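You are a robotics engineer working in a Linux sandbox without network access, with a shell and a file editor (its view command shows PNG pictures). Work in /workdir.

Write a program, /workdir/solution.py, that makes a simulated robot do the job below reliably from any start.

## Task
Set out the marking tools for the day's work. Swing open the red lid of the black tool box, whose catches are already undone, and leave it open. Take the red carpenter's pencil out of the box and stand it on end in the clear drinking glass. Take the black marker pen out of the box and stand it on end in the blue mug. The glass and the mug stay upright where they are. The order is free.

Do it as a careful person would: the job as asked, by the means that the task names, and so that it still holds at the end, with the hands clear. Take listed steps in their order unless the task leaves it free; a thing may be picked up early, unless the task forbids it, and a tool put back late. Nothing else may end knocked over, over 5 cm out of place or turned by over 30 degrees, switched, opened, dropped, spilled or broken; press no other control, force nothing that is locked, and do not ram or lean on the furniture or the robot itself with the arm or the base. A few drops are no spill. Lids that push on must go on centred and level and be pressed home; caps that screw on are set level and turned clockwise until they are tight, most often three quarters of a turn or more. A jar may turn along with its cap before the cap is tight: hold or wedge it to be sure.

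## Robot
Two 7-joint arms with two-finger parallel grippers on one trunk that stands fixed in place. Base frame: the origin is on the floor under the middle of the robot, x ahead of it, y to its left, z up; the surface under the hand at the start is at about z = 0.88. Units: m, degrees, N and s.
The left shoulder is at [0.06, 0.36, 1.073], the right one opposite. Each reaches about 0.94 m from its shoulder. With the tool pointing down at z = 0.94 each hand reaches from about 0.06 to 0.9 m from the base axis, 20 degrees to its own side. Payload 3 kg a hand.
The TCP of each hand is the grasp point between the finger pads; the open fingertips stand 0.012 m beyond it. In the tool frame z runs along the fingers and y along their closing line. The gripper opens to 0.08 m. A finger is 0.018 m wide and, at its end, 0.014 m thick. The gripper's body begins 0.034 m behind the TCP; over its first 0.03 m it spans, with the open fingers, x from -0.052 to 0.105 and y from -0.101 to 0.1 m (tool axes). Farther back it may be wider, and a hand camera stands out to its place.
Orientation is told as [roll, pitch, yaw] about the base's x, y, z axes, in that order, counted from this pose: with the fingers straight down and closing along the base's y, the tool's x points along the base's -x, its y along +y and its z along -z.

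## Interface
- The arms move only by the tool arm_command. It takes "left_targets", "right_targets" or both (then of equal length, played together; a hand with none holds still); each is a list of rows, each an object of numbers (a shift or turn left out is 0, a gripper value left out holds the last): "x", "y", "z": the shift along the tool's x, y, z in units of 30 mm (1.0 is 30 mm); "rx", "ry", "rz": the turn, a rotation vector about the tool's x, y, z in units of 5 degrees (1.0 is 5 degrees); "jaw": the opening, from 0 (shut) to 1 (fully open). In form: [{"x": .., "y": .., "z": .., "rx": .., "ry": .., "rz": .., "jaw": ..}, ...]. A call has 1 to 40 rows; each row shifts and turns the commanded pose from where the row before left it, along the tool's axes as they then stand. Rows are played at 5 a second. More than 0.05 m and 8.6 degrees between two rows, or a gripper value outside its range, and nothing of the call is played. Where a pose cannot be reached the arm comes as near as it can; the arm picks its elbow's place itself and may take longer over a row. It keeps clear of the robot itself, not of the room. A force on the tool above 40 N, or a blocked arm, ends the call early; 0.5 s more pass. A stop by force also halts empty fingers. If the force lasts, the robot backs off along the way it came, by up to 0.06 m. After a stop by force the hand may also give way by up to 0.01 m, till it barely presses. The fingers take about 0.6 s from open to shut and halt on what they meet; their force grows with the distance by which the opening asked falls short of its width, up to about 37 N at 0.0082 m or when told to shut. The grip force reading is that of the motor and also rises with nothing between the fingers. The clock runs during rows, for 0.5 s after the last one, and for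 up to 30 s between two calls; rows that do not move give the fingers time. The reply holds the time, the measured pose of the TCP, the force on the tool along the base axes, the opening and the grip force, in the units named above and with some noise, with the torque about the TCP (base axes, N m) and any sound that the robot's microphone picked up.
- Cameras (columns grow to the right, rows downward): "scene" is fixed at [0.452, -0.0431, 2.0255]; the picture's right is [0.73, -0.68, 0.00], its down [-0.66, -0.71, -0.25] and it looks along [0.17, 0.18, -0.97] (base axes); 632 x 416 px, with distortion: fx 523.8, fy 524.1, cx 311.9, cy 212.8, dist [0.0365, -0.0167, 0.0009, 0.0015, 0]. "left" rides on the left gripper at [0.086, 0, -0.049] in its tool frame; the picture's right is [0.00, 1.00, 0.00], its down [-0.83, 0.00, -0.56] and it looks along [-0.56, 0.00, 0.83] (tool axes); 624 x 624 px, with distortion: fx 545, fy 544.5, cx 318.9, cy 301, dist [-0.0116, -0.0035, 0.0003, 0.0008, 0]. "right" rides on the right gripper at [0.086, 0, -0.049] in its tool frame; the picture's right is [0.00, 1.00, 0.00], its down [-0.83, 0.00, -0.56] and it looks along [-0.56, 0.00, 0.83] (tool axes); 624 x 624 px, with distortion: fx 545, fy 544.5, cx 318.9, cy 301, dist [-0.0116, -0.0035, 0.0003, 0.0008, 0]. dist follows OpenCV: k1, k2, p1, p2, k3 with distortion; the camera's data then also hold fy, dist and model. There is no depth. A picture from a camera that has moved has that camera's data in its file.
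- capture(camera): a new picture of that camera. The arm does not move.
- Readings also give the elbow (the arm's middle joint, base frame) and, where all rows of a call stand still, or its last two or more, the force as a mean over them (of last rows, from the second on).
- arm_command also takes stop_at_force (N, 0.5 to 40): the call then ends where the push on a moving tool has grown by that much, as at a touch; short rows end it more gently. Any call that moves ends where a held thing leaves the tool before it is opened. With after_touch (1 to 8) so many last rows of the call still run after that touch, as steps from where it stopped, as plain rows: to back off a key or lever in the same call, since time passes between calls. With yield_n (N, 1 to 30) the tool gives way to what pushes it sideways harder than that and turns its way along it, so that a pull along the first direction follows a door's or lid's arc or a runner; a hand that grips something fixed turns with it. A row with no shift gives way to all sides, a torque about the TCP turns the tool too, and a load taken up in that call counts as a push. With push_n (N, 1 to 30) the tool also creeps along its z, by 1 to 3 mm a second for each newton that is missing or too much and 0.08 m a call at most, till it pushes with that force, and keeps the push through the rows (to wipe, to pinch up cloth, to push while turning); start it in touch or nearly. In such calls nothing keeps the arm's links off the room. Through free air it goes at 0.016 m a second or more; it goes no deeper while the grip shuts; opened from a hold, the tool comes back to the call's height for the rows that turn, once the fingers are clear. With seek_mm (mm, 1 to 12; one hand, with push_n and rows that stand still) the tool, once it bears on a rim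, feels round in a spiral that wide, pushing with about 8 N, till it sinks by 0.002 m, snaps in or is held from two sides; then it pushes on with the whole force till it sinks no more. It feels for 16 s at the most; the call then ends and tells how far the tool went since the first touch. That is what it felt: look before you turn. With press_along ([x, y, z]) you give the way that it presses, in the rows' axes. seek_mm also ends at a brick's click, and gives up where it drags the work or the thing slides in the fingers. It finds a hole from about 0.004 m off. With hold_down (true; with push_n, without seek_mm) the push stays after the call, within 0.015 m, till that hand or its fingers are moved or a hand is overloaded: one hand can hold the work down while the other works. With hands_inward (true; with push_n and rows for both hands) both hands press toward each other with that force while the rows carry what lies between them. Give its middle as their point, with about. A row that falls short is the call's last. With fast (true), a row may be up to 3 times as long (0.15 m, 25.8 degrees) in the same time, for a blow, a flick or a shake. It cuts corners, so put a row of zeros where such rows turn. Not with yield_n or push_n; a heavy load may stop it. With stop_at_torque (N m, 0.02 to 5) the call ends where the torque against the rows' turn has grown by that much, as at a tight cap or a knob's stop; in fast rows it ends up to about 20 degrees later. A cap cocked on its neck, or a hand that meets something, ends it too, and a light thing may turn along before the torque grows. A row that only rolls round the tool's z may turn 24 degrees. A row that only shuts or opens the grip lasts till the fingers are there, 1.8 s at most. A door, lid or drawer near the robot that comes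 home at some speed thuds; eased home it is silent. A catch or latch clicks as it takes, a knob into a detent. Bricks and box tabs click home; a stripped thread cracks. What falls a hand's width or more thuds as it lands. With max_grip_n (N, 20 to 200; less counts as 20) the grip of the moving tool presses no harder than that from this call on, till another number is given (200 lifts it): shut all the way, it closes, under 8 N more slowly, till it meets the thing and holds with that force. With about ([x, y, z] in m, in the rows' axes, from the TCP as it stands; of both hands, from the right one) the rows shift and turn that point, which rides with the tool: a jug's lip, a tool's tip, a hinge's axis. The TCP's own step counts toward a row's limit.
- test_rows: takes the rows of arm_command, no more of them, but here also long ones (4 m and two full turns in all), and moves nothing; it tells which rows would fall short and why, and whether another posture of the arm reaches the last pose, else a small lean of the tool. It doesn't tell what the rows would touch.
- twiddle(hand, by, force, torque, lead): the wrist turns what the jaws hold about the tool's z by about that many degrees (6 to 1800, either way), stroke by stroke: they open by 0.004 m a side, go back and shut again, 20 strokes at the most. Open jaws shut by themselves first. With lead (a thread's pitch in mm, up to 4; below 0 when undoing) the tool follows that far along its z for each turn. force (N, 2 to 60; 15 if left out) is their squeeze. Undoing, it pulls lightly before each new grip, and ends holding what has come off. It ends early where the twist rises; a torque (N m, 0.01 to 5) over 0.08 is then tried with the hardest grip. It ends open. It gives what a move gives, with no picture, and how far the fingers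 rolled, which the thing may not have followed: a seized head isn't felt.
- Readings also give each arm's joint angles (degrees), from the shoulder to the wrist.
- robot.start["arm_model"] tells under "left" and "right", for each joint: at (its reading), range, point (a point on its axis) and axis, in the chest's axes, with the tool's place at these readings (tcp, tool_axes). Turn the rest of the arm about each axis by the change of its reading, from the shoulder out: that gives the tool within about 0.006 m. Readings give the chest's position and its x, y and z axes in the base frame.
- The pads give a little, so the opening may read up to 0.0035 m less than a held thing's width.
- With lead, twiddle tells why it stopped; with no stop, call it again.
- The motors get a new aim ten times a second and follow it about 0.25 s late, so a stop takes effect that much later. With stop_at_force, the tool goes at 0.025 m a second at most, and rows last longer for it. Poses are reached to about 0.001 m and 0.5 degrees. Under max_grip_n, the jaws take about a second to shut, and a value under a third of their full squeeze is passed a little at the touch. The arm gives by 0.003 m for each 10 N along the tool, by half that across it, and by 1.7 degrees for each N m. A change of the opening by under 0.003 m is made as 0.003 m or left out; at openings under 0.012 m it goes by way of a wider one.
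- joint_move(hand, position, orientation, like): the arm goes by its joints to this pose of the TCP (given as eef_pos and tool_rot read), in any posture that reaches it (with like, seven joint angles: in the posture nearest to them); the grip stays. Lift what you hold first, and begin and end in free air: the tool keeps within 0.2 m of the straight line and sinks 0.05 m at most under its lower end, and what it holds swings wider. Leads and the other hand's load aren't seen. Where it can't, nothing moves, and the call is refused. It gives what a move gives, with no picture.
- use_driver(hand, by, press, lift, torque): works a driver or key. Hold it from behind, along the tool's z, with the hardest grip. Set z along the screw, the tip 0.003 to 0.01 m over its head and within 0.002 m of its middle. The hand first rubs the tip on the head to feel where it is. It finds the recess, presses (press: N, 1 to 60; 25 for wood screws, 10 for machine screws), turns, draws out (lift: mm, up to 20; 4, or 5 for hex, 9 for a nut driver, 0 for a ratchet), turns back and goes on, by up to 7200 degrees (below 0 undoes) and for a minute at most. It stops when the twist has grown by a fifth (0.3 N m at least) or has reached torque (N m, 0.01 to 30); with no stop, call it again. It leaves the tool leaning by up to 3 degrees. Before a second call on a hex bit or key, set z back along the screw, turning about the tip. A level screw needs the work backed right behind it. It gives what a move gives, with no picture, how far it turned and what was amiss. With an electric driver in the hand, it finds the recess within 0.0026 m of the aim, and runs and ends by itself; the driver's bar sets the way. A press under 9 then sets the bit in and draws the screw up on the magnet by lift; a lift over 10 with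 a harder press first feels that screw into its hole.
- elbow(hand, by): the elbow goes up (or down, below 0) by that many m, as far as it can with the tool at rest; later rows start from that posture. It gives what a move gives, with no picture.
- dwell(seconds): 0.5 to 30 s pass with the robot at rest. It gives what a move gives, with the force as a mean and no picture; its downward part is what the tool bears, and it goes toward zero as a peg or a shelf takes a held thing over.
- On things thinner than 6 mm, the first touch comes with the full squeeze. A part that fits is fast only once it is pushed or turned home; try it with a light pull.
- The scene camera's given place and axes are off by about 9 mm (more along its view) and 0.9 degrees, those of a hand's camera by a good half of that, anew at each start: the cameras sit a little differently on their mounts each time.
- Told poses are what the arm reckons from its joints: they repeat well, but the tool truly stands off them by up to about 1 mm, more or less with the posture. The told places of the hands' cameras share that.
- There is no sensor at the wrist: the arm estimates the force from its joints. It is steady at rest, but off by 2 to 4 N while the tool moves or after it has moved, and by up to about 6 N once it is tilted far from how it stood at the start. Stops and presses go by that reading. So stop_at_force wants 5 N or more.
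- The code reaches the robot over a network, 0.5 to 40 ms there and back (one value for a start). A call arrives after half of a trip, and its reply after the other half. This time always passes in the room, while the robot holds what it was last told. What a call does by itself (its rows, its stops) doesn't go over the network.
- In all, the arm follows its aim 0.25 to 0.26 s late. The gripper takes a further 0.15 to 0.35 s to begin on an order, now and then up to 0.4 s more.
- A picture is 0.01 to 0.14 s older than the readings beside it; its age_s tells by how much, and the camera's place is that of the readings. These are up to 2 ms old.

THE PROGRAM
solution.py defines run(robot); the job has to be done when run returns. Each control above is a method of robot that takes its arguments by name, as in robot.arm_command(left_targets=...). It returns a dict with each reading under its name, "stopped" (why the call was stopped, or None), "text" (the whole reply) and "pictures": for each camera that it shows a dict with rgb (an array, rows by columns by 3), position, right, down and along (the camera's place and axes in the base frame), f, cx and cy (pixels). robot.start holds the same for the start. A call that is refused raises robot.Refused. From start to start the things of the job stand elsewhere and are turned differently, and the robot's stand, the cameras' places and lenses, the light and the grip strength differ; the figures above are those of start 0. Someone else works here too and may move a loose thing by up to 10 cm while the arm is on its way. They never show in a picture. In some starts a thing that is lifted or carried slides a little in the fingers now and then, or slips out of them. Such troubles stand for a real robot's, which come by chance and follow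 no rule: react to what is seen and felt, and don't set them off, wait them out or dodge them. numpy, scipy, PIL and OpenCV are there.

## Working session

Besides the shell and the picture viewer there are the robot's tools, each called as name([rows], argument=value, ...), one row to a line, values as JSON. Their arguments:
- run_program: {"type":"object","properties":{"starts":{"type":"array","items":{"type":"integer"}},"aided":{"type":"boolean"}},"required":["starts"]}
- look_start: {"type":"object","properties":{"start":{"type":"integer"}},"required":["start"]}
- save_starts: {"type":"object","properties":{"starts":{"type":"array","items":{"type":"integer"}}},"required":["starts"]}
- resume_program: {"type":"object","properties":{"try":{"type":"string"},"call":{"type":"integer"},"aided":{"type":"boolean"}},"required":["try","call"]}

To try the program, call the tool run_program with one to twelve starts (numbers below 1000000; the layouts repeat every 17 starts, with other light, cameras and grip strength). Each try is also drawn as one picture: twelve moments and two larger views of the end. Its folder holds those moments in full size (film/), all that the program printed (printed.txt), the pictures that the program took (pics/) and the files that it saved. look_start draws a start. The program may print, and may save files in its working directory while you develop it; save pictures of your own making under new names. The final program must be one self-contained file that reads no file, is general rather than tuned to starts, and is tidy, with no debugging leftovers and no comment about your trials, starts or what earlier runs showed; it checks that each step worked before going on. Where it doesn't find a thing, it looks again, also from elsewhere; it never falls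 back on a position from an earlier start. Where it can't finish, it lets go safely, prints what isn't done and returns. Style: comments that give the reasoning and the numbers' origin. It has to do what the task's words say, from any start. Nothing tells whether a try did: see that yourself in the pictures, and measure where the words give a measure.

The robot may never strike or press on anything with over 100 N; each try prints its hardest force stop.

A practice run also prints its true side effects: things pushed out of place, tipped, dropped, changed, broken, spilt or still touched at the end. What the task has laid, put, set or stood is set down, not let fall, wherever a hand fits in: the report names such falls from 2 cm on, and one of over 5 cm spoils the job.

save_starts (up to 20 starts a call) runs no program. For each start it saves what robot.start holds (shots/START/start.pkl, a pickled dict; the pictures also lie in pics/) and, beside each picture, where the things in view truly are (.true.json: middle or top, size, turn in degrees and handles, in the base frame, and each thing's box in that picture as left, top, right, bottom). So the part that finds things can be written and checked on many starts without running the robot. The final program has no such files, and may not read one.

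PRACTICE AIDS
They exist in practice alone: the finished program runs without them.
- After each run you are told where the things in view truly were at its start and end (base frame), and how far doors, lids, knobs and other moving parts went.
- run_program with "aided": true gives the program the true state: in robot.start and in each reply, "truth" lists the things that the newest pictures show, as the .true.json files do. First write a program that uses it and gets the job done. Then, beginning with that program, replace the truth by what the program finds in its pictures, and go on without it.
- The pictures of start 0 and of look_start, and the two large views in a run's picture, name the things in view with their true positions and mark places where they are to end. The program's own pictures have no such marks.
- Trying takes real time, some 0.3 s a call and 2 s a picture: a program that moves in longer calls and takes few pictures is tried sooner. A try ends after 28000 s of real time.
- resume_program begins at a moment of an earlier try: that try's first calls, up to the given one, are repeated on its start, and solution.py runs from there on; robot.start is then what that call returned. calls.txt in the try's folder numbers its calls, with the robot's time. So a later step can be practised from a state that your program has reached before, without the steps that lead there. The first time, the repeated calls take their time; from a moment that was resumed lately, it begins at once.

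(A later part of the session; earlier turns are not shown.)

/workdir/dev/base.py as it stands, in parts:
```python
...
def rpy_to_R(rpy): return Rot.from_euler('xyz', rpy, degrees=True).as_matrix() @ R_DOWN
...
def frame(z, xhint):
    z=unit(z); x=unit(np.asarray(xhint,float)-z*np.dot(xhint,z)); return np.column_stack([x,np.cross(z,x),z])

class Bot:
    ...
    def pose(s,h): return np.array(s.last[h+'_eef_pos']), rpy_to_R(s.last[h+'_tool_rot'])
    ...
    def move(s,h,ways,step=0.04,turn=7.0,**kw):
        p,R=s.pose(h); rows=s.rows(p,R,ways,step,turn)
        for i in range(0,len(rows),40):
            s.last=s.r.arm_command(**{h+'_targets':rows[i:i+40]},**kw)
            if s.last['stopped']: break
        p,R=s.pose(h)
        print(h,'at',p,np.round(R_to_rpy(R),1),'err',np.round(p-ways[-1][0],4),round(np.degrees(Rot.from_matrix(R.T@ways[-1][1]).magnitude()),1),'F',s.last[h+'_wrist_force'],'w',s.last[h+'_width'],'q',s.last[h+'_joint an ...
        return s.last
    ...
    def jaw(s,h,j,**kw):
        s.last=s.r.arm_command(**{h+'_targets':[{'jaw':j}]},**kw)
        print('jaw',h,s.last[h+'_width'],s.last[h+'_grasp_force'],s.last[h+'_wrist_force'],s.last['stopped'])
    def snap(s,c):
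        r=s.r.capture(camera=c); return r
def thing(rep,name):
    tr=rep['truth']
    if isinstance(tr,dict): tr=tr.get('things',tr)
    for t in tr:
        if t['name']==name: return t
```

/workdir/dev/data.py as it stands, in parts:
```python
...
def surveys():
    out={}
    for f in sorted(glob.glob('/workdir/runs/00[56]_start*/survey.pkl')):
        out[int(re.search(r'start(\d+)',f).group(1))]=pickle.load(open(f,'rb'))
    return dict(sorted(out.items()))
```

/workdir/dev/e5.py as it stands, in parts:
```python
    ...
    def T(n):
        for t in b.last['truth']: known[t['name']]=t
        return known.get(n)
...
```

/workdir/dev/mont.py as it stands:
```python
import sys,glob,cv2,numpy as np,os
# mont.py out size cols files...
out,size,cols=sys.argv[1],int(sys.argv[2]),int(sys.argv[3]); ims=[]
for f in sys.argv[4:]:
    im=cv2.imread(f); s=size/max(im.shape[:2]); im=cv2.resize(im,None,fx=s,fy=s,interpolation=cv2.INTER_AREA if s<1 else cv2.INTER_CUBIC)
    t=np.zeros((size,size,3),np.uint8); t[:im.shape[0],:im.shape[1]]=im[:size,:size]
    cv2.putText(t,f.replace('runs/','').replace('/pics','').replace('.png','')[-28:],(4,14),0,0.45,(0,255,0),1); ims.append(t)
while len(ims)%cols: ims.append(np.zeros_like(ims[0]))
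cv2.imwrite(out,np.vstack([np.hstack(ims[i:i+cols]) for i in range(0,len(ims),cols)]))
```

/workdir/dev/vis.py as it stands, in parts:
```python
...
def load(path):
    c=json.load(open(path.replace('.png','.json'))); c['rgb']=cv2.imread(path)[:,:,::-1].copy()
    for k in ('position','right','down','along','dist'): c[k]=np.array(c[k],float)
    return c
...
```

resume_program(try="005_start12", call=27, aided=true)

```text
start 12: the program ran to its end; ended at 147 s after 81 calls; force stops 0; side effects: none; picture: runs/008_start12/film.png
truly, at the start (base frame, m): tool box lid middle [0.777, 0.1, 1.044], turned to -0.0 degrees (shut 0.0, open 105.0); tumbler middle [0.698, 0.493, 0.926], turned 114.0 degrees; mug middle [0.681, -0.292, 0.927], turned -91.0 degrees; left tool box catch middle [0.652, 0.212, 0.96], turned to 100.0 degrees (shut 0.0, open 100.0)
truly, at the end (base frame, m): tool box lid middle [0.952, 0.1, 1.099], turned to 105.0 degrees (shut 0.0, open 105.0); carpenter pencil middle [0.681, 0.502, 0.959], turned 178.0 degrees; tumbler middle [0.698, 0.493, 0.926], turned 114.0 degrees; marker pen middle [0.752, 0.084, 0.89], turned -180.0 degrees; mug middle [0.661, -0.298, 0.927], turned -93.0 degrees; left tool box catch middle [0.652, 0.212, 0.96], turned to 100.0 degrees (shut 0.0, open 100.0); bench drill direction switch middle [0.918, -0.394, 1.067], slid to 0.004 (shut -0.004, open 0.004)
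truly, parts that move: tool box lid turns from 0 (shut) to 105 (open) degrees: -0 at the start, -0 to 105 on the way, 105 at the end; left tool box catch turns from 0 (shut) to 100 (open) degrees: 100 at the start, 100 to 100 on the way, 100 at the end; right tool box catch turns from 0 (shut) to 100 (open) degrees: 100 at the start, 100 to 100 on the way, 100 at the end; bench drill chuck turns from 0 (shut) to 360 (open) degrees: -0 at the start, -0 to -0 on the way, -0 at the end; bench drill trigger slides from 0 (shut) to 7 (open) mm: -0 at the start, -0 to -0 on the way, -0 at the end; bench impact driver chuck turns from 0 (shut) to 360 (open) degrees: -0 at the start, -0 to -0 on the way, -0 at the end; bench impact driver trigger slides from 0 (shut) to 7 (open) mm: -0 at the start, -0 to -0 on the way, -0 at the end; bench impact driver direction switch slides from -4 (shut) to 4 (open) mm: 4 at the start, 4 to 4 on the way, 4 at the end
[]
    marker pen [0.752, 0.084, 0.89] -180.0 23
jaw right 0.0324 0.0 [0.9, -1.2, 0.2] None
right at [0.7186 0.0021 1.2111] [-3.51e+01 -1.00e-01  1.80e+02] err [-0.0006 -0.0007  0.0002] 0.1 F [1.3, -2.3, -1.1] w 0.0324 q [16.8, 29.8, 6.8, 63.9, 30.1, 74.2, -162.8] stop None pics []
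right at [0.7191 0.042  1.1545] [-3.51e+01 -1.00e-01  1.80e+02] err [-0.0001  0.0002 -0.0007] 0.1 F [-0.3, -2.3, -1.0] w 0.0324 q [19.4, 32.7, 8.0, 67.5, 29.6, 66.6, -163.1] stop None pics []
    marker pen [0.752, 0.084, 0.89] -180.0 23
jaw right 0.0 15.2 [-0.5, -2.1, -1.0] None
jaw left 0.0359 0.0 [-0.7, -0.4, 0.0] None
    marker pen [0.752, 0.084, 0.89] -180.0 23
left at [0.7187 0.1128 1.1726] [  0.3 -44.8 -89.8] err [-0.0003  0.0004  0.0002] 0.5 F [0.4, -0.9, 0.2] w 0.0359 q [-20.6, 24.3, 39.4, 85.9, 30.9, 65.1, -86.0] stop None pics []
    marker pen [0.752, 0.084, 0.89] -180.0 23
left at [0.5309 0.36   1.2794] [  0.2  40.3 179.5] err [ 0.0009  0.     -0.0006] 0.7 F [2.6, 0.0, -2.2] w 0.0359 q [-21.5, -38.6, 17.3, 137.4, 21.3, 40.6, -195.8] stop None pics []
right at [ 0.6597 -0.2824  1.126 ] [   0.4   12.9 -156.7] err [-0.0005 -0.0004  0.0016] 0.5 F [0.6, -0.4, -1.3] w 0.0 q [7.3, 1.1, -0.7, 112.5, 4.1, 53.9, -198.7] stop None pics []
    marker pen [0.752, 0.084, 0.89] -180.0 23
right at [ 0.6608 -0.2816  1.0089] [-1.00e-01  1.29e+01 -1.57e+02] err [ 0.0006  0.0004 -0.0005] 0.1 F [0.2, -0.6, 0.7] w 0.0 q [6.9, 8.3, 0.0, 121.3, 6.0, 38.2, -200.5] stop None pics []
right at [ 0.6601 -0.2813  0.9798] [-1.000e-01  1.300e+01 -1.575e+02] err [-0.0001  0.0007  0.0004] 0.5 F [-0.1, 0.1, 1.0] w 0.0 q [6.7, 10.8, 0.3, 122.8, 6.3, 34.1, -200.3] stop None pics []
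    marker pen [0.752, 0.084, 0.89] -180.0 23
right at [ 0.66   -0.2817  0.9808] [ 1.00e-01  1.34e+01 -1.57e+02] err [-0.0001 -0.0004  0.    ] 0.4 F [0.2, -1.8, -1.4] w 0.0 q [6.6, 10.5, 0.4, 123.2, 6.5, 33.5, -201.0] stop None pics []
jaw right 0.02 0.0 [0.6, -2.6, -1.5] None
    marker pen [0.752, 0.084, 0.89] -180.0 23
    marker pen [0.752, 0.084, 0.89] -180.0 23
right at [ 0.6459 -0.287   1.0489] [-1.00e-01  1.31e+01 -1.57e+02] err [0.0003 0.0004 0.0009] 0.1 F [0.2, -0.4, -1.6] w 0.024 q [6.0, 2.8, 0.3, 122.2, 5.6, 42.6, -200.4] stop None pics []
    marker pen [0.752, 0.084, 0.89] -180.0 23
right at [ 0.5305 -0.3593  1.2799] [   0.2   39.6 -179.7] err [ 0.0005  0.0007 -0.0001] 0.5 F [0.2, -0.6, 0.7] w 0.024 q [1.9, -36.7, -1.5, 137.7, -1.9, 39.3, -178.8] stop None pics []
    marker pen [0.752, 0.084, 0.89] -180.0 23
```

```bash
cd /workdir; sed -e 's/ pics \[\]//; s/stop None//' runs/008_start12/printed.txt | head -52 | cut -c1-230; ls runs/008_start12/pics/*.png | wc -l;  python3 dev/mont.py view/a.png 400 5 $(ls runs/008_start12/pics/*.png | tail -33 | head -20)
```

```text
left at [0.5299 0.3604 1.2798] [   0.    40.  -179.7] err [-0.0001  0.0004 -0.0002] 0.3 F [1.0, 0.1, -2.0] w 0.0 q [-16.1, -37.9, 13.1, 137.6, 14.9, 40.0, -190.5] 
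jaw right 0.04 0.0 [0.2, -0.3, -0.7] None
right at [0.7648 0.0494 1.028 ] [-1.000e-01  1.010e+01 -1.799e+02] err [ 0.0008 -0.0006 -0.0005] 0.2 F [0.4, -0.5, -0.6] w 0.04 q [27.3, 54.7, 9.0, 43.4, -13.1, 73.9, -145.4] 
right at [0.7636 0.0494 0.9113] [-1.000e-01  1.020e+01 -1.799e+02] err [-0.0004 -0.0006  0.0008] 0.3 F [0.5, 0.3, 0.8] w 0.04 q [26.2, 57.4, 8.9, 55.7, -14.7, 59.1, -142.9] 
right at [0.7642 0.0504 0.8976] [  0.2   9.8 179.8] err [0.0002 0.0004 0.0051] 0.4 F [0.9, -1.1, -0.6] w 0.04 q [26.5, 59.2, 8.8, 54.3, -14.9, 59.2, -142.5] stop stopped in row 10 (right hand): the force on the tool changed by as 
right at [0.7639 0.0505 0.8986] [  0.3   9.8 179.8] err [-0.0003  0.0001  0.    ] 0.4 F [1.2, 0.4, -0.7] w 0.04 q [26.5, 59.1, 8.8, 54.3, -14.9, 59.3, -142.5] 
jaw right 0.0132 21.5 [1.4, 0.4, -0.6] None
    carpenter pencil [0.774, 0.051, 0.888] 180.0 0
right at [0.7635 0.0495 1.0382] [  -0.2   10.1 -179.9] err [-0.0007 -0.0009 -0.0004] 0.3 F [0.9, -1.7, -1.1] w 0.0132 q [27.0, 54.7, 10.2, 42.0, -14.0, 75.4, -145.3] 
    carpenter pencil [0.774, 0.05, 1.028] -180.0 0
right at [0.7192 0.0294 1.13  ] [  0.  -45.   90.2] err [ 0.0002 -0.0006  0.    ] 0.2 F [1.4, -2.1, -1.6] w 0.0132 q [8.5, 30.8, 19.5, 78.2, 37.0, 58.0, -82.6] 
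    carpenter pencil [0.719, 0.032, 1.115] 90.0 55
jaw left 0.0321 0.2 [2.7, 1.4, -2.7] None
left at [0.7184 0.1043 1.2186] [  34.9    0.2 -179.9] err [-0.0002 -0.0005  0.0003] 0.2 F [-0.1, -0.6, -0.1] w 0.0321 q [-2.4, 22.8, 20.1, 74.1, 26.6, 75.6, -169.1] 
left at [0.718  0.0685 1.1672] [  34.9    0.2 -179.9] err [-0.0006 -0.0007 -0.0003] 0.2 F [0.8, -1.3, -0.7] w 0.0321 q [0.1, 24.3, 21.0, 79.5, 26.4, 67.7, -169.5] 
    carpenter pencil [0.719, 0.033, 1.116] 90.0 55
jaw left 0.0081 20.5 [1.6, -0.7, 1.0] None
jaw right 0.0362 0.1 [-0.8, -1.4, -0.4] None
    carpenter pencil [0.719, 0.033, 1.116] 91.0 55
right at [ 0.7194 -0.0132  1.1726] [ -0.2 -45.   89.8] err [ 0.0004 -0.0008  0.0002] 0.4 F [1.0, -1.4, -1.2] w 0.0362 q [4.8, 26.4, 19.0, 78.6, 37.6, 63.2, -82.5] 
    carpenter pencil [0.719, 0.033, 1.116] 91.0 55
right at [ 0.5316 -0.3594  1.2795] [  -0.2   39.7 -179.9] err [ 0.0016  0.0006 -0.0005] 0.4 F [1.0, 2.0, -2.3] w 0.0362 q [0.8, -36.5, -0.7, 137.6, -0.3, 39.1, -179.9] 
left at [0.6691 0.4938 1.16  ] [1.000e-01 1.300e+01 1.767e+02] err [ 0.0021 -0.0009  0.0005] 0.1 F [1.6, -0.4, -0.1] w 0.0081 q [-18.5, 3.7, 5.3, 104.4, 4.0, 59.6, -198.1] 
    carpenter pencil [0.683, 0.493, 1.099] 176.0 90
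left at [0.6673 0.4954 1.0449] [1.000e-01 1.300e+01 1.767e+02] err [0.0003 0.0007 0.0004] 0.1 F [-0.1, -0.6, -1.0] w 0.0081 q [-18.3, 8.3, 5.2, 115.7, 4.4, 43.7, -199.4] 
left at [0.6672 0.4955 1.0279] [1.000e-01 1.300e+01 1.767e+02] err [0.0002 0.0008 0.0134] 0.1 F [-0.3, 1.8, -2.0] w 0.0081 q [-18.3, 9.5, 5.3, 116.8, 4.4, 41.4, -199.5] stop stopped in row 13 (left hand): the force on the tool cha
    carpenter pencil [0.681, 0.495, 0.967] 176.0 90
left at [0.6671 0.4952 1.029 ] [ -0.4  12.9 176.6] err [-0.0001 -0.0003  0.0001] 0.4 F [0.6, 2.0, -1.1] w 0.0081 q [-18.2, 9.4, 5.2, 116.8, 3.7, 41.4, -199.0] 
jaw left 0.024 0.1 [0.7, 2.0, -1.1] None
    carpenter pencil [0.681, 0.502, 0.959] 178.0 72
    carpenter pencil [0.681, 0.502, 0.959] 178.0 72
left at [0.6514 0.4965 1.095 ] [1.000e-01 1.310e+01 1.767e+02] err [-0.0001  0.0001 -0.0011] 0.2 F [-0.6, 0.1, -1.8] w 0.024 q [-18.8, 2.8, 5.0, 115.0, 4.8, 49.8, -199.8] 
    carpenter pencil [0.681, 0.502, 0.959] 178.0 72
left at [0.5303 0.36   1.2802] [-1.000e-01  4.000e+01 -1.799e+02] err [0.0003 0.     0.0002] 0.2 F [2.1, -2.1, -1.7] w 0.024 q [-13.6, -37.6, 11.1, 137.7, 12.7, 39.7, -189.0] 
    carpenter pencil [0.681, 0.502, 0.959] 178.0 72
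right at [ 0.5293 -0.36    1.2803] [ -0.3  40.1 179.8] err [-0.0007  0.      0.0003] 0.3 F [-0.5, -1.6, 0.0] w 0.0362 q [0.8, -36.9, -0.7, 138.0, -0.4, 38.8, -179.6] 
jaw left 0.04 0.1 [2.0, -1.4, -0.7] None
left at [0.7641 0.1525 1.0292] [  -0.2   10.1 -179.9] err [0.0001 0.0005 0.0007] 0.3 F [-0.9, 0.5, -0.8] w 0.04 q [-9.1, 34.8, 34.1, 83.7, -25.9, 59.0, -149.3] 
left at [0.7639 0.1516 0.9101] [  0.3  10.1 179.8] err [-0.0001 -0.0004 -0.0004] 0.4 F [0.9, 0.2, -0.4] w 0.04 q [-7.5, 42.5, 30.2, 88.9, -31.0, 46.6, -145.9] 
left at [0.7638 0.1522 0.8976] [   0.    10.  -179.9] err [-0.0002  0.0002  0.0051] 0.1 F [-2.4, 1.6, 0.2] w 0.04 q [-6.9, 43.6, 29.4, 88.7, -31.7, 45.9, -144.9] stop stopped in row 9 (left hand): the force on the tool changed by 
left at [0.7639 0.152  0.8985] [   0.    10.  -179.9] err [ 0.0001 -0.0002 -0.0001] 0.1 F [-1.5, 1.0, -0.3] w 0.04 q [-6.9, 43.5, 29.5, 88.8, -31.7, 45.9, -144.9] 
jaw left 0.0 16.6 [-1.5, 1.0, -0.3] None
    marker pen [0.752, 0.084, 0.89] -180.0 23
left at [0.7638 0.1517 1.0381] [   0.    10.  -179.9] err [ 0.     -0.0005 -0.0005] 0.1 F [1.7, 0.3, 0.1] w 0.0 q [-9.0, 34.2, 34.2, 83.2, -25.2, 60.0, -149.7] 
    marker pen [0.752, 0.084, 0.89] -180.0 23
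left at [0.7197 0.0707 1.1293] [ -0.6 -44.8 -89.6] err [ 0.0007  0.0007 -0.0007] 0.5 F [2.5, -1.3, 0.6] w 0.0 q [-16.4, 28.1, 39.5, 87.4, 29.5, 59.0, -85.4] 
    marker pen [0.752, 0.084, 0.89] -180.0 23
jaw right 0.0324 0.0 [0.9, -1.2, 0.2] None
right at [0.7186 0.0021 1.2111] [-3.51e+01 -1.00e-01  1.80e+02] err [-0.0006 -0.0007  0.0002] 0.1 F [1.3, -2.3, -1.1] w 0.0324 q [16.8, 29.8, 6.8, 63.9, 30.1, 74.2, -162.8] 
right at [0.7191 0.042  1.1545] [-3.51e+01 -1.00e-01  1.80e+02] err [-0.0001  0.0002 -0.0007] 0.1 F [-0.3, -2.3, -1.0] w 0.0324 q [19.4, 32.7, 8.0, 67.5, 29.6, 66.6, -163.1] 
    marker pen [0.752, 0.084, 0.89] -180.0 23
jaw right 0.0 15.2 [-0.5, -2.1, -1.0] None
34
```

View /workdir/view/a.png

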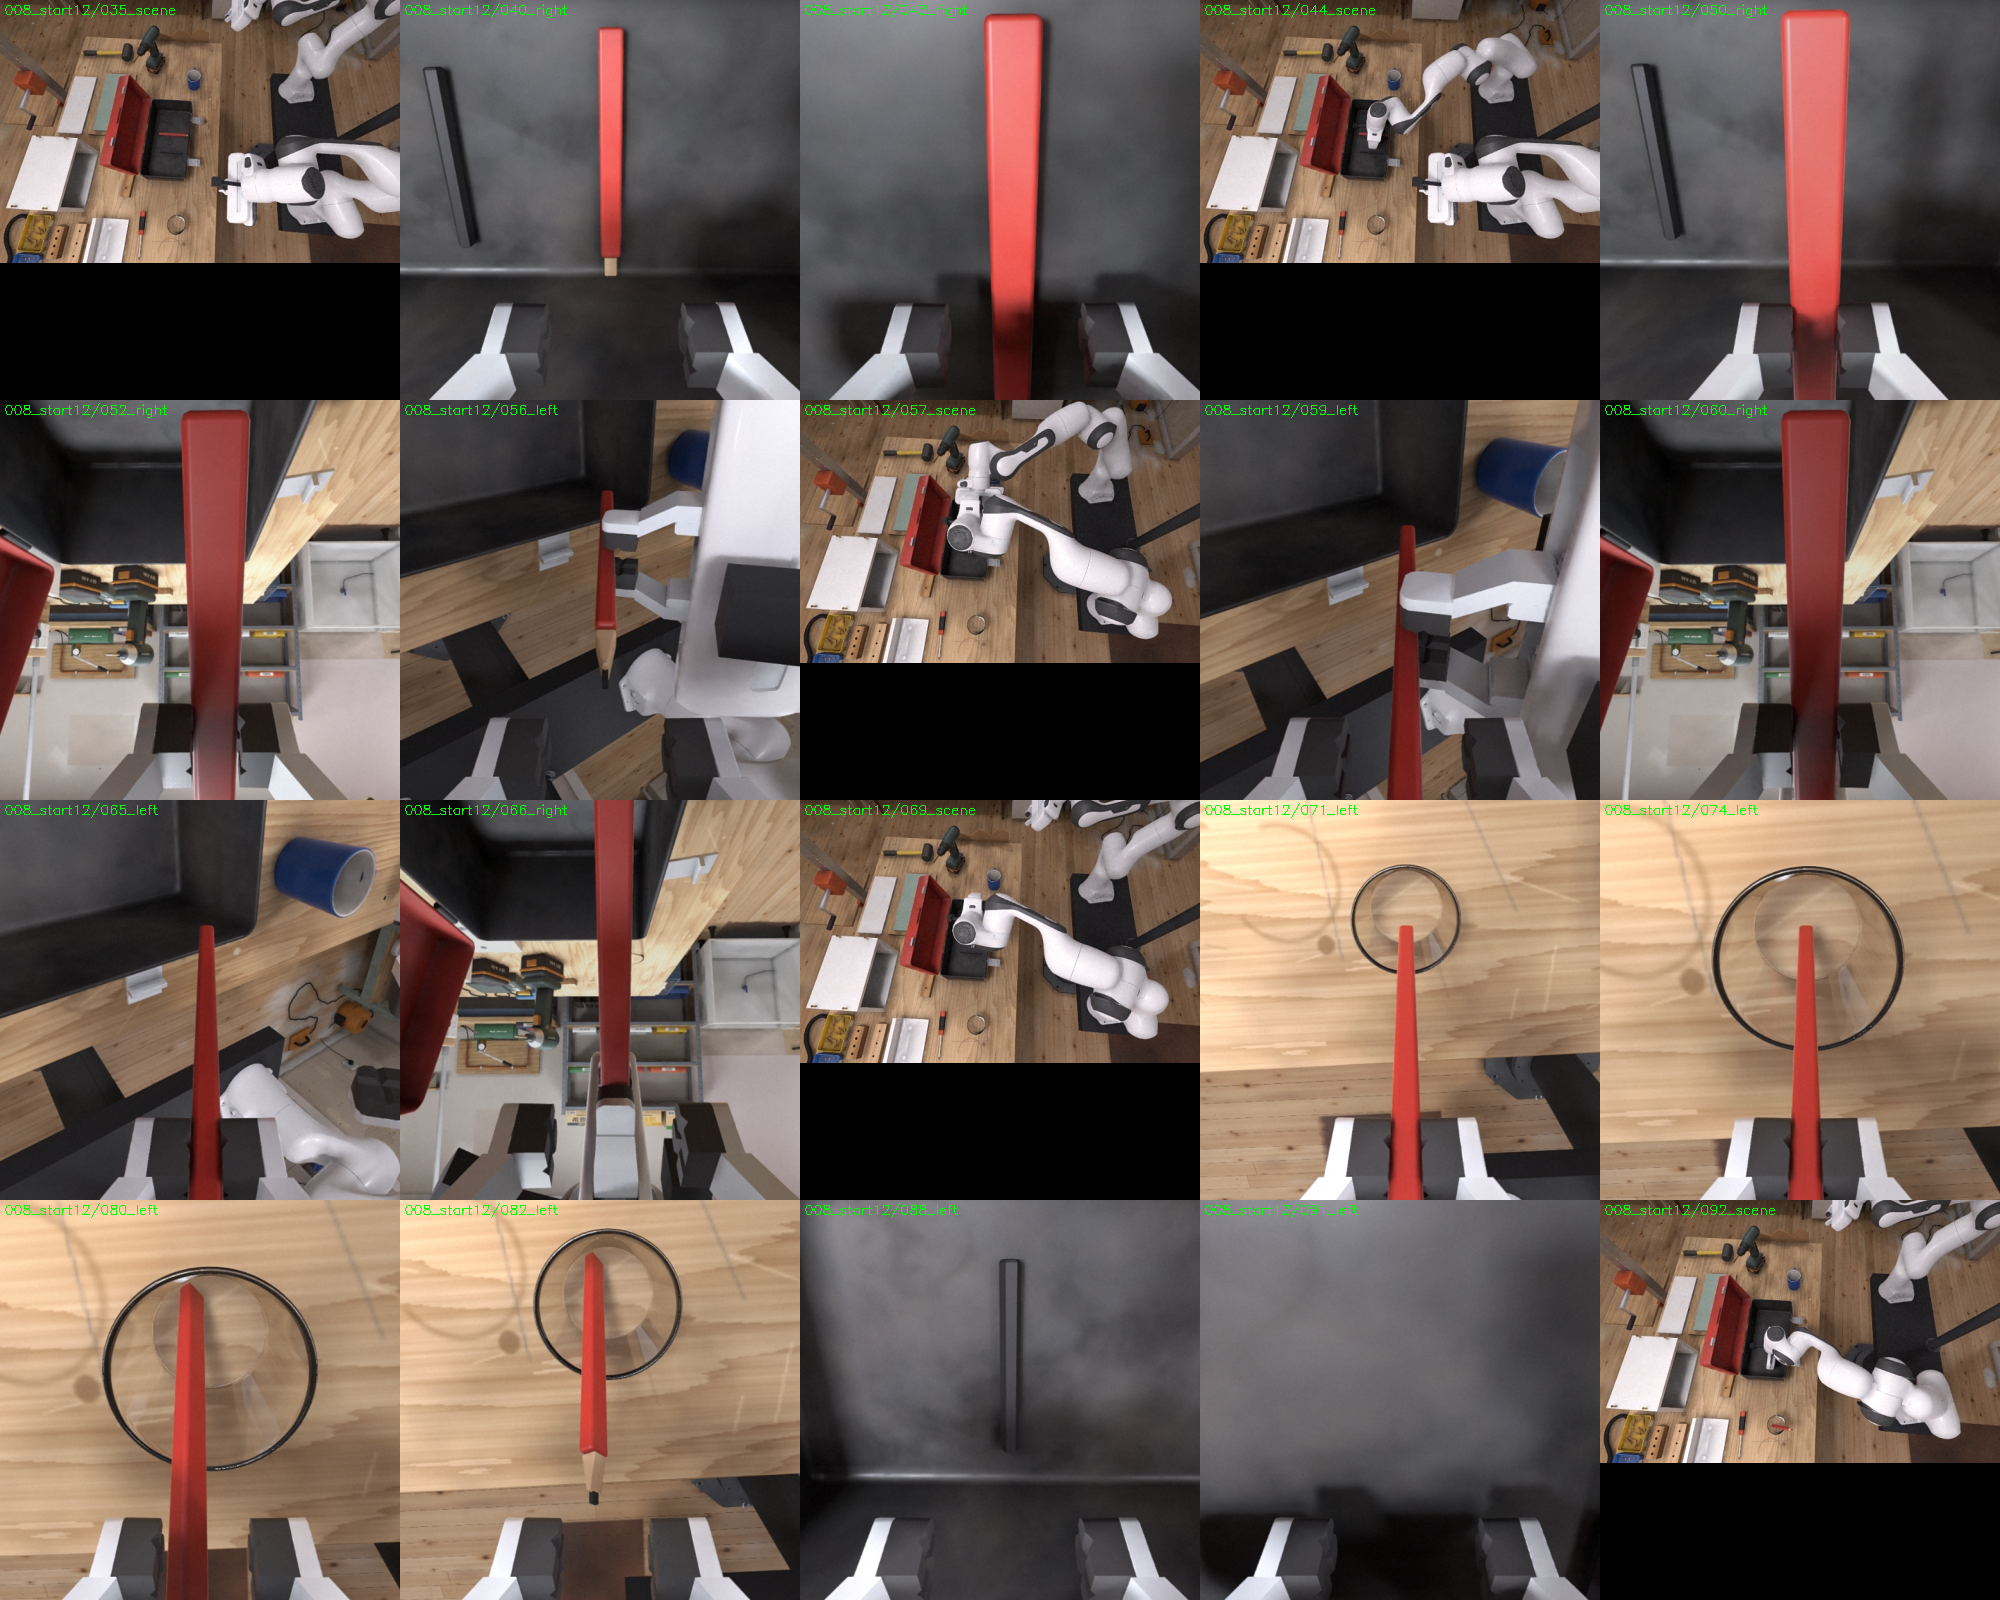

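```bash
cd /workdir/dev; sed -n 10,18p ../runs/005_start12/calls.txt; cat > e6.py <<'EOF'
def run(robot):
    b=Bot(robot)
    lid=thing(robot.start,'tool box lid'); H=np.array(lid['pivot'])
    def tool(pitch,yaw=0):
        a=np.radians(pitch);y=np.radians(yaw)
        return frame([np.cos(a)*np.cos(y),np.cos(a)*np.sin(y),-np.sin(a)],[np.sin(a)*np.cos(y),np.sin(a)*np.sin(y),np.cos(a)])
    def lidpt(th,r,n,dy=0):
        t=np.radians(th); return H+r*np.array([-np.cos(t),0,np.sin(t)])+n*np.array([np.sin(t),0,np.cos(t)])+[0,dy,0]
    C=np.array([-0.002,0,0.006])
    def at(th,r,pitch): R=tool(pitch); return (lidpt(th,r,0.005,0.112)-R@C,R)
    h='left'
    b.jaw(h,0.65)
    b.move(h,[at(0,0.26,18)]); b.snap(h)
    b.move(h,[at(0,0.225,18)],step=0.01)
    b.move(h,[at(0,0.212,18)],step=0.002,stop_at_force=5)
    p,R=b.pose(h); r0=H[0]-(p+R@C)[0]; print('r at touch',r0)
    r=r0+0.001
    b.move(h,[at(0,r,18)])
    b.jaw(h,0,max_grip_n=20); b.snap(h)
    for t0 in range(0,105,15):
        b.move(h,[at(t,r,18-8*t/105) for t in np.arange(t0+3,t0+16,3)])
        x=b.snap(h); l=thing(x,'tool box lid'); print(t0+15,l['now'],l['pivot'],b.last[h+'_grasp_force'],b.last[h+'_moment'])
    b.jaw(h,0.65)
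    p,R=b.pose(h); b.move(h,[(p-R[:,2]*0.06,R)]); b.snap(h)
EOF
cat base.py e6.py > ../solution.py
```

```text
10 14.9 s capture
11 16.0 s arm_command
12 16.0 s capture
13 18.7 s arm_command
14 18.7 s capture
15 20.9 s arm_command
16 20.9 s capture
17 22.0 s arm_command
18 23.3 s arm_command
```

resume_program(try="005_start12", call=16, aided=true)

```text
start 12: the program ran to its end; ended at 44 s after 25 calls; force stops 0; side effects: none; picture: runs/009_start12/film.png
truly, at the start (base frame, m): tool box lid middle [0.777, 0.1, 1.044], turned to -0.0 degrees (shut 0.0, open 105.0); tumbler middle [0.698, 0.493, 0.926], turned 114.0 degrees; mug middle [0.681, -0.292, 0.927], turned -91.0 degrees; left tool box catch middle [0.652, 0.212, 0.96], turned to 100.0 degrees (shut 0.0, open 100.0)
truly, at the end (base frame, m): tool box lid middle [0.953, 0.102, 1.099], turned to 105.0 degrees (shut 0.0, open 105.0); tumbler middle [0.698, 0.493, 0.926], turned 114.0 degrees; mug middle [0.681, -0.292, 0.927], turned -91.0 degrees; front right screw head middle [1.19, 0.178, 1.122], turned to 0.0 degrees (shut 0.0, open 360.0); front right screw middle [1.19, 0.178, 1.11], slid to 0.0 (shut 0.0, open 0.022); tool box middle [0.781, 0.101, 0.941], turned -90.0 degrees; dowelled rail middle [0.96, 0.27, 0.896], turned 87.0 degrees; left tool box catch middle [0.653, 0.213, 0.96], turned to 100.0 degrees (shut 0.0, open 100.0); top board middle [1.25, 0.32, 1.092], turned 90.0 degrees; right tool box catch middle [0.654, -0.011, 0.96], turned to 100.0 degrees (shut 0.0, open 100.0); back right screw head middle [1.31, 0.178, 1.122], turned to 0.0 degrees (shut 0.0, open 360.0); cross-head screwdriver middle [0.863, 0.549, 0.892], turned 93.0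 degrees; back right screw middle [1.31, 0.178, 1.11], slid to 0.0 (shut 0.0, open 0.022)
truly, parts that move: tool box lid turns from 0 (shut) to 105 (open) degrees: -0 at the start, -0 to 105 on the way, 105 at the end; left tool box catch turns from 0 (shut) to 100 (open) degrees: 100 at the start, 100 to 100 on the way, 100 at the end; right tool box catch turns from 0 (shut) to 100 (open) degrees: 100 at the start, 100 to 100 on the way, 100 at the end; front right screw slides from 0 (shut) to 22 (open) mm: 0 at the start, 0 to 0 on the way, 0 at the end; front right screw head turns from 0 (shut) to 360 (open) degrees: 0 at the start, 0 to 0 on the way, 0 at the end; front left screw head turns from 0 (shut) to 360 (open) degrees: 0 at the start, 0 to 0 on the way, 0 at the end; front left screw slides from 0 (shut) to 22 (open) mm: 0 at the start, 0 to 0 on the way, 0 at the end; back right screw head turns from 0 (shut) to 360 (open) degrees: 0 at the start, 0 to 0 on the way, 0 at the end
32.8, -23.3] stop None pics []
left at [0.6611 0.2123 1.0118] [  0.   72.2 179.8] err [-0.0078  0.0003 -0.001 ] 0.3 F [3.8, -4.8, -2.0] w 0.0516 q [-2.7, 7.5, 18.1, 129.7, -151.0, 32.4, -22.6] stop stopped in row 5 (left hand): the force on the tool changed by as much as was asked; the commanded pose now lies on the row's line, as far along as the tool got pics []
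r at touch 0.2197986453328611
left at [0.6599 0.2118 1.0134] [1.00e-01 7.17e+01 1.80e+02] err [-0.0002 -0.0002  0.0006] 0.3 F [3.6, -5.9, -0.9] w 0.0516 q [-2.7, 7.2, 18.0, 129.6, -150.4, 31.6, -23.1] stop None pics []
jaw left 0.0319 21.0 [3.2, -5.9, -0.5] None
left at [0.669  0.212  1.0699] [ -0.2  73.1 179.8] err [ 0.0001 -0.      0.0003] 0.1 F [1.5, -2.6, -4.6] w 0.0319 q [-3.0, 2.9, 17.3, 126.6, -146.8, 25.9, -27.2] stop None pics []
15 14.9 [0.887, 0.1, 1.004] 21.0 [0.11, 0.2, -0.18]
left at [0.6917 0.2119 1.1222] [ -0.2  74.  179.8] err [-0.0003 -0.0001 -0.0001] 0.3 F [-0.3, -4.2, -1.7] w 0.0321 q [-3.6, 2.4, 16.2, 120.0, -141.7, 20.2, -33.8] stop None pics []
30 29.7 [0.887, 0.1, 1.004] 21.2 [0.24, 0.3, 0.06]
left at [0.7272 0.2119 1.1672] [-1.000e-01  7.580e+01  1.798e+02] err [-0.0009 -0.0001  0.0001] 0.4 F [0.8, -5.3, -1.3] w 0.0321 q [-3.9, 5.4, 15.2, 111.2, -137.0, 16.5, -40.5] stop None pics []
45 44.7 [0.887, 0.1, 1.004] 20.9 [0.02, 0.1, -0.29]
left at [0.7745 0.2117 1.2023] [ -0.6  76.6 179.4] err [-0.0001 -0.0003  0.0012] 0.1 F [-1.0, -5.2, 1.1] w 0.0319 q [-3.5, 11.9, 13.6, 99.7, -128.1, 13.0, -51.7] stop None pics []
60 60.2 [0.887, 0.1, 1.004] 20.4 [0.02, 0.26, -0.53]
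left at [0.828  0.2113 1.2227] [   0.8   77.9 -179.1] err [-0.0002 -0.0007  0.0009] 0.3 F [1.5, -8.2, 2.1] w 0.0321 q [-2.6, 20.7, 12.1, 86.8, -119.8, 11.0, -61.9] stop None pics []
75 75.2 [0.887, 0.1, 1.004] 21.0 [0.04, 0.05, 0.13]
left at [0.8856 0.2114 1.2284] [   0.2   79.  -179.9] err [ 0.0001 -0.0006  0.0005] 0.2 F [1.8, -7.6, 1.6] w 0.0321 q [-1.5, 32.4, 10.9, 71.3, -108.4, 9.0, -75.7] stop None pics []
90 90.4 [0.887, 0.1, 1.004] 21.1 [-0.24, -0.2, -0.1]
left at [0.9421 0.2131 1.2194] [   0.4   79.5 -179.5] err [-0.0003  0.0011  0.0004] 0.5 F [1.8, -6.6, 1.9] w 0.0319 q [-2.0, 47.5, 14.2, 52.8, -92.0, 9.4, -96.8] stop None pics []
105 105.0 [0.888, 0.102, 1.004] 21.1 [0.01, 0.05, 0.0]
jaw left 0.0518 0.0 [3.9, -2.2, -2.4] None
left at [0.8853 0.2137 1.2264] [   0.5   79.5 -179.5] err [ 0.0025  0.0005 -0.0038] 0.1 F [2.0, -3.5, -2.7] w 0.0518 q [0.3, 32.2, 8.2, 71.1, -110.8, 8.5, -71.9] stop None pics []
```

```bash
cd /workdir; d=$(ls -d runs/* | tail -1); sed -e 's/ pics \[\]//; s/stop None//' $d/printed.txt | head -14 | cut -c1-230;  python3 dev/mont.py view/a.png 320 5 $(ls $d/pics/*.png | tail -10)
```

```text
jaw left 0.0516 0.0 [2.6, -2.1, -0.7] None
left at [0.6208 0.2121 1.0131] [   0.8   71.9 -179.1] err [-0.0001  0.0001  0.0003] 0.3 F [2.1, -3.6, -1.5] w 0.0516 q [-2.3, 1.3, 18.9, 137.0, -149.7, 33.2, -20.8] 
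left at [0.6559 0.2124 1.0125] [ -1.   72.2 179.3] err [-0.      0.0004 -0.0003] 0.4 F [4.7, -4.5, -3.0] w 0.0516 q [-2.6, 6.7, 18.2, 130.8, -150.0, 32.8, -23.3] 
left at [0.6611 0.2123 1.0118] [  0.   72.2 179.8] err [-0.0078  0.0003 -0.001 ] 0.3 F [3.8, -4.8, -2.0] w 0.0516 q [-2.7, 7.5, 18.1, 129.7, -151.0, 32.4, -22.6] stop stopped in row 5 (left hand): the force on the tool changed by 
r at touch 0.2197986453328611
left at [0.6599 0.2118 1.0134] [1.00e-01 7.17e+01 1.80e+02] err [-0.0002 -0.0002  0.0006] 0.3 F [3.6, -5.9, -0.9] w 0.0516 q [-2.7, 7.2, 18.0, 129.6, -150.4, 31.6, -23.1] 
jaw left 0.0319 21.0 [3.2, -5.9, -0.5] None
left at [0.669  0.212  1.0699] [ -0.2  73.1 179.8] err [ 0.0001 -0.      0.0003] 0.1 F [1.5, -2.6, -4.6] w 0.0319 q [-3.0, 2.9, 17.3, 126.6, -146.8, 25.9, -27.2] 
15 14.9 [0.887, 0.1, 1.004] 21.0 [0.11, 0.2, -0.18]
left at [0.6917 0.2119 1.1222] [ -0.2  74.  179.8] err [-0.0003 -0.0001 -0.0001] 0.3 F [-0.3, -4.2, -1.7] w 0.0321 q [-3.6, 2.4, 16.2, 120.0, -141.7, 20.2, -33.8] 
30 29.7 [0.887, 0.1, 1.004] 21.2 [0.24, 0.3, 0.06]
left at [0.7272 0.2119 1.1672] [-1.000e-01  7.580e+01  1.798e+02] err [-0.0009 -0.0001  0.0001] 0.4 F [0.8, -5.3, -1.3] w 0.0321 q [-3.9, 5.4, 15.2, 111.2, -137.0, 16.5, -40.5] 
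45 44.7 [0.887, 0.1, 1.004] 20.9 [0.02, 0.1, -0.29]
left at [0.7745 0.2117 1.2023] [ -0.6  76.6 179.4] err [-0.0001 -0.0003  0.0012] 0.1 F [-1.0, -5.2, 1.1] w 0.0319 q [-3.5, 11.9, 13.6, 99.7, -128.1, 13.0, -51.7] 
```

View /workdir/view/a.png

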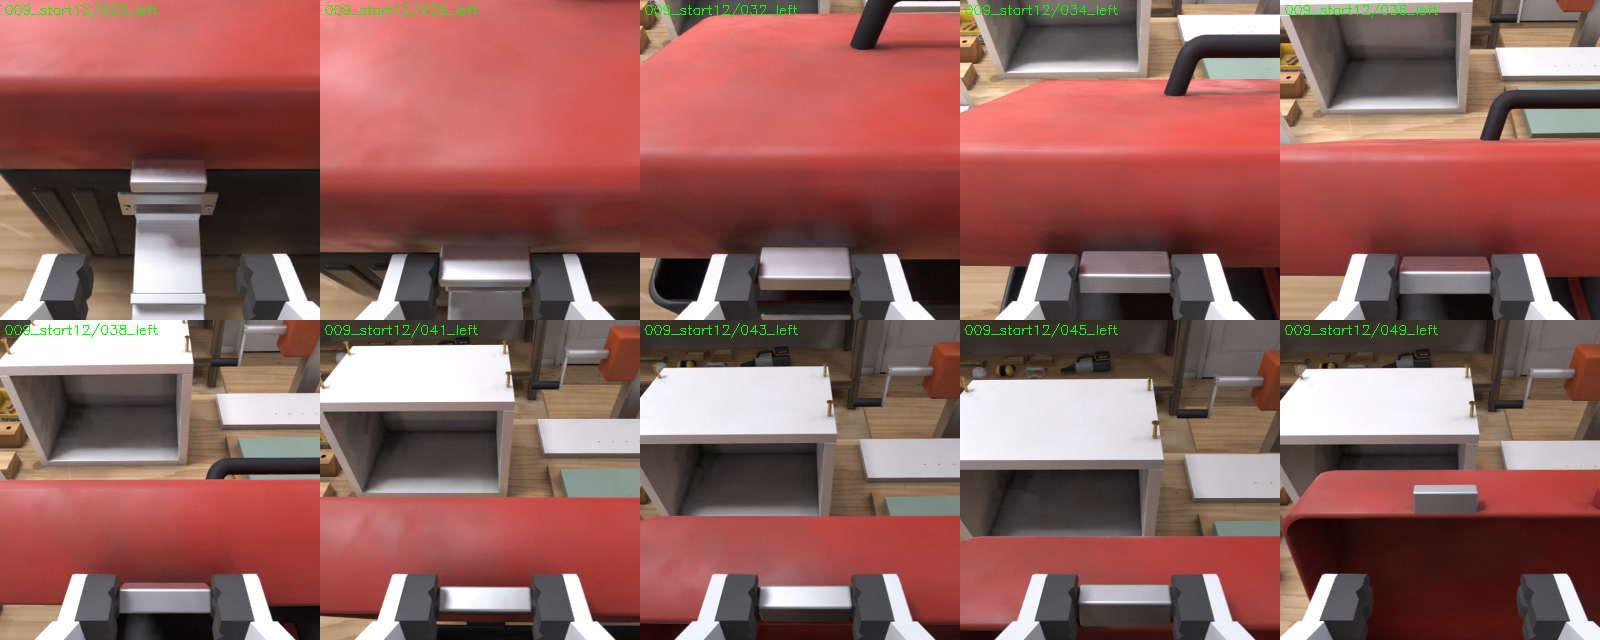

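```bash
cd /workdir/dev; cat > v1.py <<'EOF'
import cv2
import numpy as np
from scipy.optimize import minimize
from scipy.spatial.transform import Rotation

UP = np.array([0.0, 0.0, 1.0])
BENCH = 0.88
FINGER = dict(x=0.009, tip=0.0095, pad=0.0083, outer=0.0132)
LID = dict(hx=0.104, hy=0.2, h=0.046, corner=0.014, fillet=0.008, n0=0.0)
HINGE = np.array([0.106, 0, 0.124])

def about(axis, degrees):
    return Rotation.from_rotvec(np.multiply(axis, degrees), degrees=True).as_matrix()

class View:
    def __init__(self, picture, shift=0.0):
        self.picture = picture
        self.origin = picture['position'] + shift
        self.axes = np.column_stack([picture[k] for k in ('right', 'down', 'along')])
        r, g, b = cv2.split(cv2.GaussianBlur(picture['rgb'].astype(np.float32), (0, 0), 0.7))
        self.red = np.clip(np.minimum(r - g, r - 2 * g + b) / (r + 20), 0, 0.4) / 0.4
        self.blue = (b - r) / (np.maximum(b, r) + 20)
        self.dark = -np.log((r + g + b) / 3 + 10)
        self.white = np.log(b + 10)
        self.clear = np.ones(r.shape, np.uint8)

    def pixels(self, points):
        p = self.picture
        q = (points - self.origin) @ self.axes
        depth = np.maximum(q[..., 2], 1e-3)
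        x, y = np.clip(q[..., 0] / depth, -1.5, 1.5), np.clip(q[..., 1] / depth, -1.5, 1.5)
        k1, k2, p1, p2, k3 = p.get('dist', np.zeros(5))
        s = x * x + y * y
        k = 1 + s * (k1 + s * (k2 + s * k3))
        u = p['cx'] + p['f'] * (x * k + 2 * p1 * x * y + p2 * (s + 2 * x * x))
        v = p['cy'] + p.get('fy', p['f']) * (y * k + 2 * p2 * x * y + p1 * (s + 2 * y * y))
        return np.stack([u, v], -1)

    def read(self, layer, pixels):
        m = np.atleast_3d(pixels).astype(np.float32) if pixels.ndim == 3 else pixels[None].astype(np.float32)
        layer = np.where(self.clear, layer, np.float32(np.nan))
        return cv2.remap(layer, m, None, cv2.INTER_LINEAR, borderValue=np.nan).reshape(pixels.shape[:-1])

    def flat(self, layer, centre, a, b, half, step):
        i, j = (np.arange(-round(h / step), round(h / step) + 1) * step for h in half)
        points = centre + i[:, None, None] * a + j[None, :, None] * b
        return self.read(layer, self.pixels(points)), points

def camera_shift(picture, p, R):
    view = View(picture); F = FINGER; step = 0.0001
    image, pts = view.flat(view.white, p + R @ [F['x'], 0, 0.010], -R[:, 2], R[:, 1], (0.028, 0.03), step)
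    seen = np.isfinite(image)
    image = np.nan_to_num(image, nan=float(np.nanmean(image)))
    best = (-1,)
    for s in np.arange(0.84, 1.2, 0.004):
        z, y = np.meshgrid(np.arange(-20, 101) * step / s, np.abs(np.arange(-170, 171)) * step / s, indexing='ij')
        soft = lambda d: np.clip(d / 0.0003 + 0.5, 0, 1)
        t = soft(z) * soft(y - F['pad']) * (1 - 0.0 * y) * soft(F['outer'] - y)
        t = (t - 0.6 * soft(z) * soft(F['pad'] - y)).astype(np.float32)
        m = cv2.matchTemplate(image, t, cv2.TM_CCOEFF_NORMED)
        _, score, _, (j, i) = cv2.minMaxLoc(m)
        if score > best[0]: best = (score, s, pts[i + 20, j + 170])
    score, s, tip = best
    true_tip = p + R @ [F['x'], 0, F['tip']]
    return true_tip - (tip - view.origin) / s - view.origin, score

def lid_points(box, angle):
    L = LID; pts = []
    for t in np.radians([-1, 0, 30, 60, 90]):
        inset = L['fillet'] * (1 - np.cos(t)); z = L['n0'] if t < 0 else L['h'] - L['fillet'] * (1 - np.sin(t))
        for a in np.radians(np.arange(7.5, 360, 15)):
            c = np.array([np.cos(a), np.sin(a)])
            pts.append([*(np.sign(c) * (np.array([L['hx'], L['hy']]) - L['corner']) + c * (L['corner'] - inset)), z])
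    pts = (np.array(pts) - [HINGE[0], 0, 0]) @ about([0, 1, 0], angle).T + HINGE
    return pts @ about(UP, box[2]).T + [box[0], box[1], BENCH]

def outline_score(view, layer, pts, gap):
    hull = cv2.convexHull(view.pixels(pts).astype(np.float32))[:, 0].astype(float)
    hull = np.vstack([hull, hull[:1]]); d = np.diff(hull, axis=0); n = np.hypot(*d.T); s = np.r_[0, np.cumsum(n)]
    t = np.linspace(0, s[-1], 400, endpoint=False); k = np.searchsorted(s, t, 'right') - 1
    e = d[k] / n[k, None]; q = hull[k] + e * (t - s[k])[:, None]; out = np.stack([e[:, 1], -e[:, 0]], 1)
    return view.read(layer, q - gap * out) - view.read(layer, q + gap * out)

def fit_lid(views, guess, angle):
    x = np.array(guess, float); scale = np.array([0.001, 0.001, 0.3])
    for blur in (12, 4, 1.2):
        layers = [cv2.GaussianBlur(v.red, (0, 0), blur) for v in views]
        f = lambda d: -np.nansum([outline_score(v, l, lid_points(x + d * scale, angle), blur) for v, l in zip(views, layers)])
        r = minimize(f, np.zeros(3), method='Nelder-Mead', options=dict(initial_simplex=np.vstack([np.zeros(3), np.eye(3) * blur]), xatol=0.05, fatol=1))
        x = x + r.x * scale
    c = np.concatenate([outline_score(v, v.red, lid_points(x, angle), 4) for v in views])
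    return x, np.nanmean(c > 0.4), np.isfinite(c).mean()
EOF
cat > t3.py <<'EOF'
from v1 import *; from data import *; from base import rpy_to_R; import time
np.set_printoptions(precision=1,suppress=True,linewidth=200)
C=pickle.load(open('devcal.pkl','rb')); out={}
for k,s in surveys().items():
    for h in('left','right'):
        res=[]
        for e in s['log']:
            if e['cam']!=h or e['tag'] not in('side','side2','inside2'): continue
            p=np.array(e['state'][h+'_eef_pos']); R=rpy_to_R(e['state'][h+'_tool_rot']); t=time.time()
            d,sc=camera_shift(e['pic'],p,R); A=View(e['pic']).axes
            res.append(f'{A.T@d*1000} {sc:.2f}')
            if e['tag']=='side2': out[k,h]=A.T@d
        print(k,h,*res,'| BA',C[k,h][:3]*1000,round(time.time()-t,1))
print(np.mean(list(out.values()),0)*1000,np.std(list(out.values()),0)*1000)
pickle.dump(out,open('fing.pkl','wb'))
EOF
python3 t3.py
```

```text
0 left [ 4.7 -0.3  0.5] 0.81 [ 4.9  0.6 -0.8] 0.92 [ 4.9  0.6 -0.4] 0.96 | BA [ 5.6  0.1 -2.2] 0.8
0 right [-7.1  5.6  4.2] 0.95 [-7.4  5.9  4.7] 0.99 | BA [-9.3  6.5  4.6] 0.8
1 left [-4.9  2.2  2.5] 0.73 [-4.7  4.2  0.1] 0.91 [-5.1  4.   0.4] 0.95 | BA [-4.   3.9  0.5] 0.7
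1 right [ 4.7  1.5 -3.9] 0.77 [ 4.3  1.6 -4. ] 0.92 | BA [ 4.9 -1.8 -9.2] 0.6
2 left [ 2.6 -0.4 -2.8] 0.80 [ 2.9 -0.6 -3.1] 0.86 [ 2.5 -0.3 -2.4] 0.95 | BA [  4.3  -7.5 -15.8] 0.7
2 right [ -3.8  -6.7 -10.9] 0.83 [ -3.5  -6.  -10.6] 0.85 | BA [ 0.6 -1.6 -8.6] 0.8
3 left [ 0.6 -4.1 -0.8] 0.75 [-0.3 -3.8 -0.7] 0.84 [ 0.2 -4.2 -1.1] 0.94 | BA [-0.7 -0.6 -0.6] 0.8
3 right [-0.3  0.3 -5. ] 0.78 [-0.4  1.3 -6.5] 0.92 | BA [-0.8 -0.6 -3.7] 0.7
4 left [0.2 1.2 0.9] 0.87 [-0.  -2.   6.2] 0.79 [0.1 1.1 0.5] 0.95 | BA [2.9 1.  0.2] 0.7
4 right [-2.5  0.2 -7.2] 0.91 [-2.7 -0.  -7.5] 0.79 | BA [ -9.5  -8.8 -14.8] 0.7
5 left [ 1.   1.4 -6. ] 0.74 [ 0.7  1.4 -5.5] 0.89 [ 0.5  1.3 -5.3] 0.94 | BA [ -1.7   3.8 -10.3] 0.7
5 right [-2.5 -5.2  2.5] 0.86 [-3.  -5.   2.2] 0.85 | BA [-4.4 -8.4  1.5] 0.7
6 left [-1.3 -1.3  1.9] 0.79 [-1.7 -4.1  7.1] 0.77 [-1.6 -1.   2.6] 0.95 | BA [ 1.8 -3.1  2.3] 0.7
6 right [-3.3 -3.  -0.1] 0.87 [-4.  -5.9  3.5] 0.82 | BA [-4.  -5.3 -6.9] 0.9
7 left [ 6.   1.7 -9.3] 0.87 [ 5.6  1.3 -8.7] 0.97 [ 5.9  1.7 -9.3] 0.93 | BA [  4.9   2.5 -10.7] 0.8
7 right [-1.9 -1.2 -5.2] 0.80 [-1.7 -1.3 -5. ] 0.93 | BA [-3.7 -1.3 -2.8] 0.7
12 left [-1.2 -1.6  0.2] 0.81 [-1.7 -4.8  4.8] 0.75 [-1.5 -1.5  0.5] 0.95 | BA [-0.7 -4.3  0.7] 0.8
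12 right [-2.3  0.6 -8.5] 0.88 [-2.8 -2.1 -4.5] 0.79 | BA [-3.2  1.3  2.3] 0.8
16 left [ 0.3 -0.4  5.4] 0.76 [0.1 2.9 0.5] 0.92 | BA [-2.   3.2 -1.4] 0.8
16 right [1.2 0.2 1.3] 0.79 [ 1.2  1.7 -0.3] 0.92 [1.2 0.9 0.4] 0.93 | BA [2.6 4.5 2.3] 0.8
[-0.7 -0.7 -1.4] [3.3 3.3 5. ]
```

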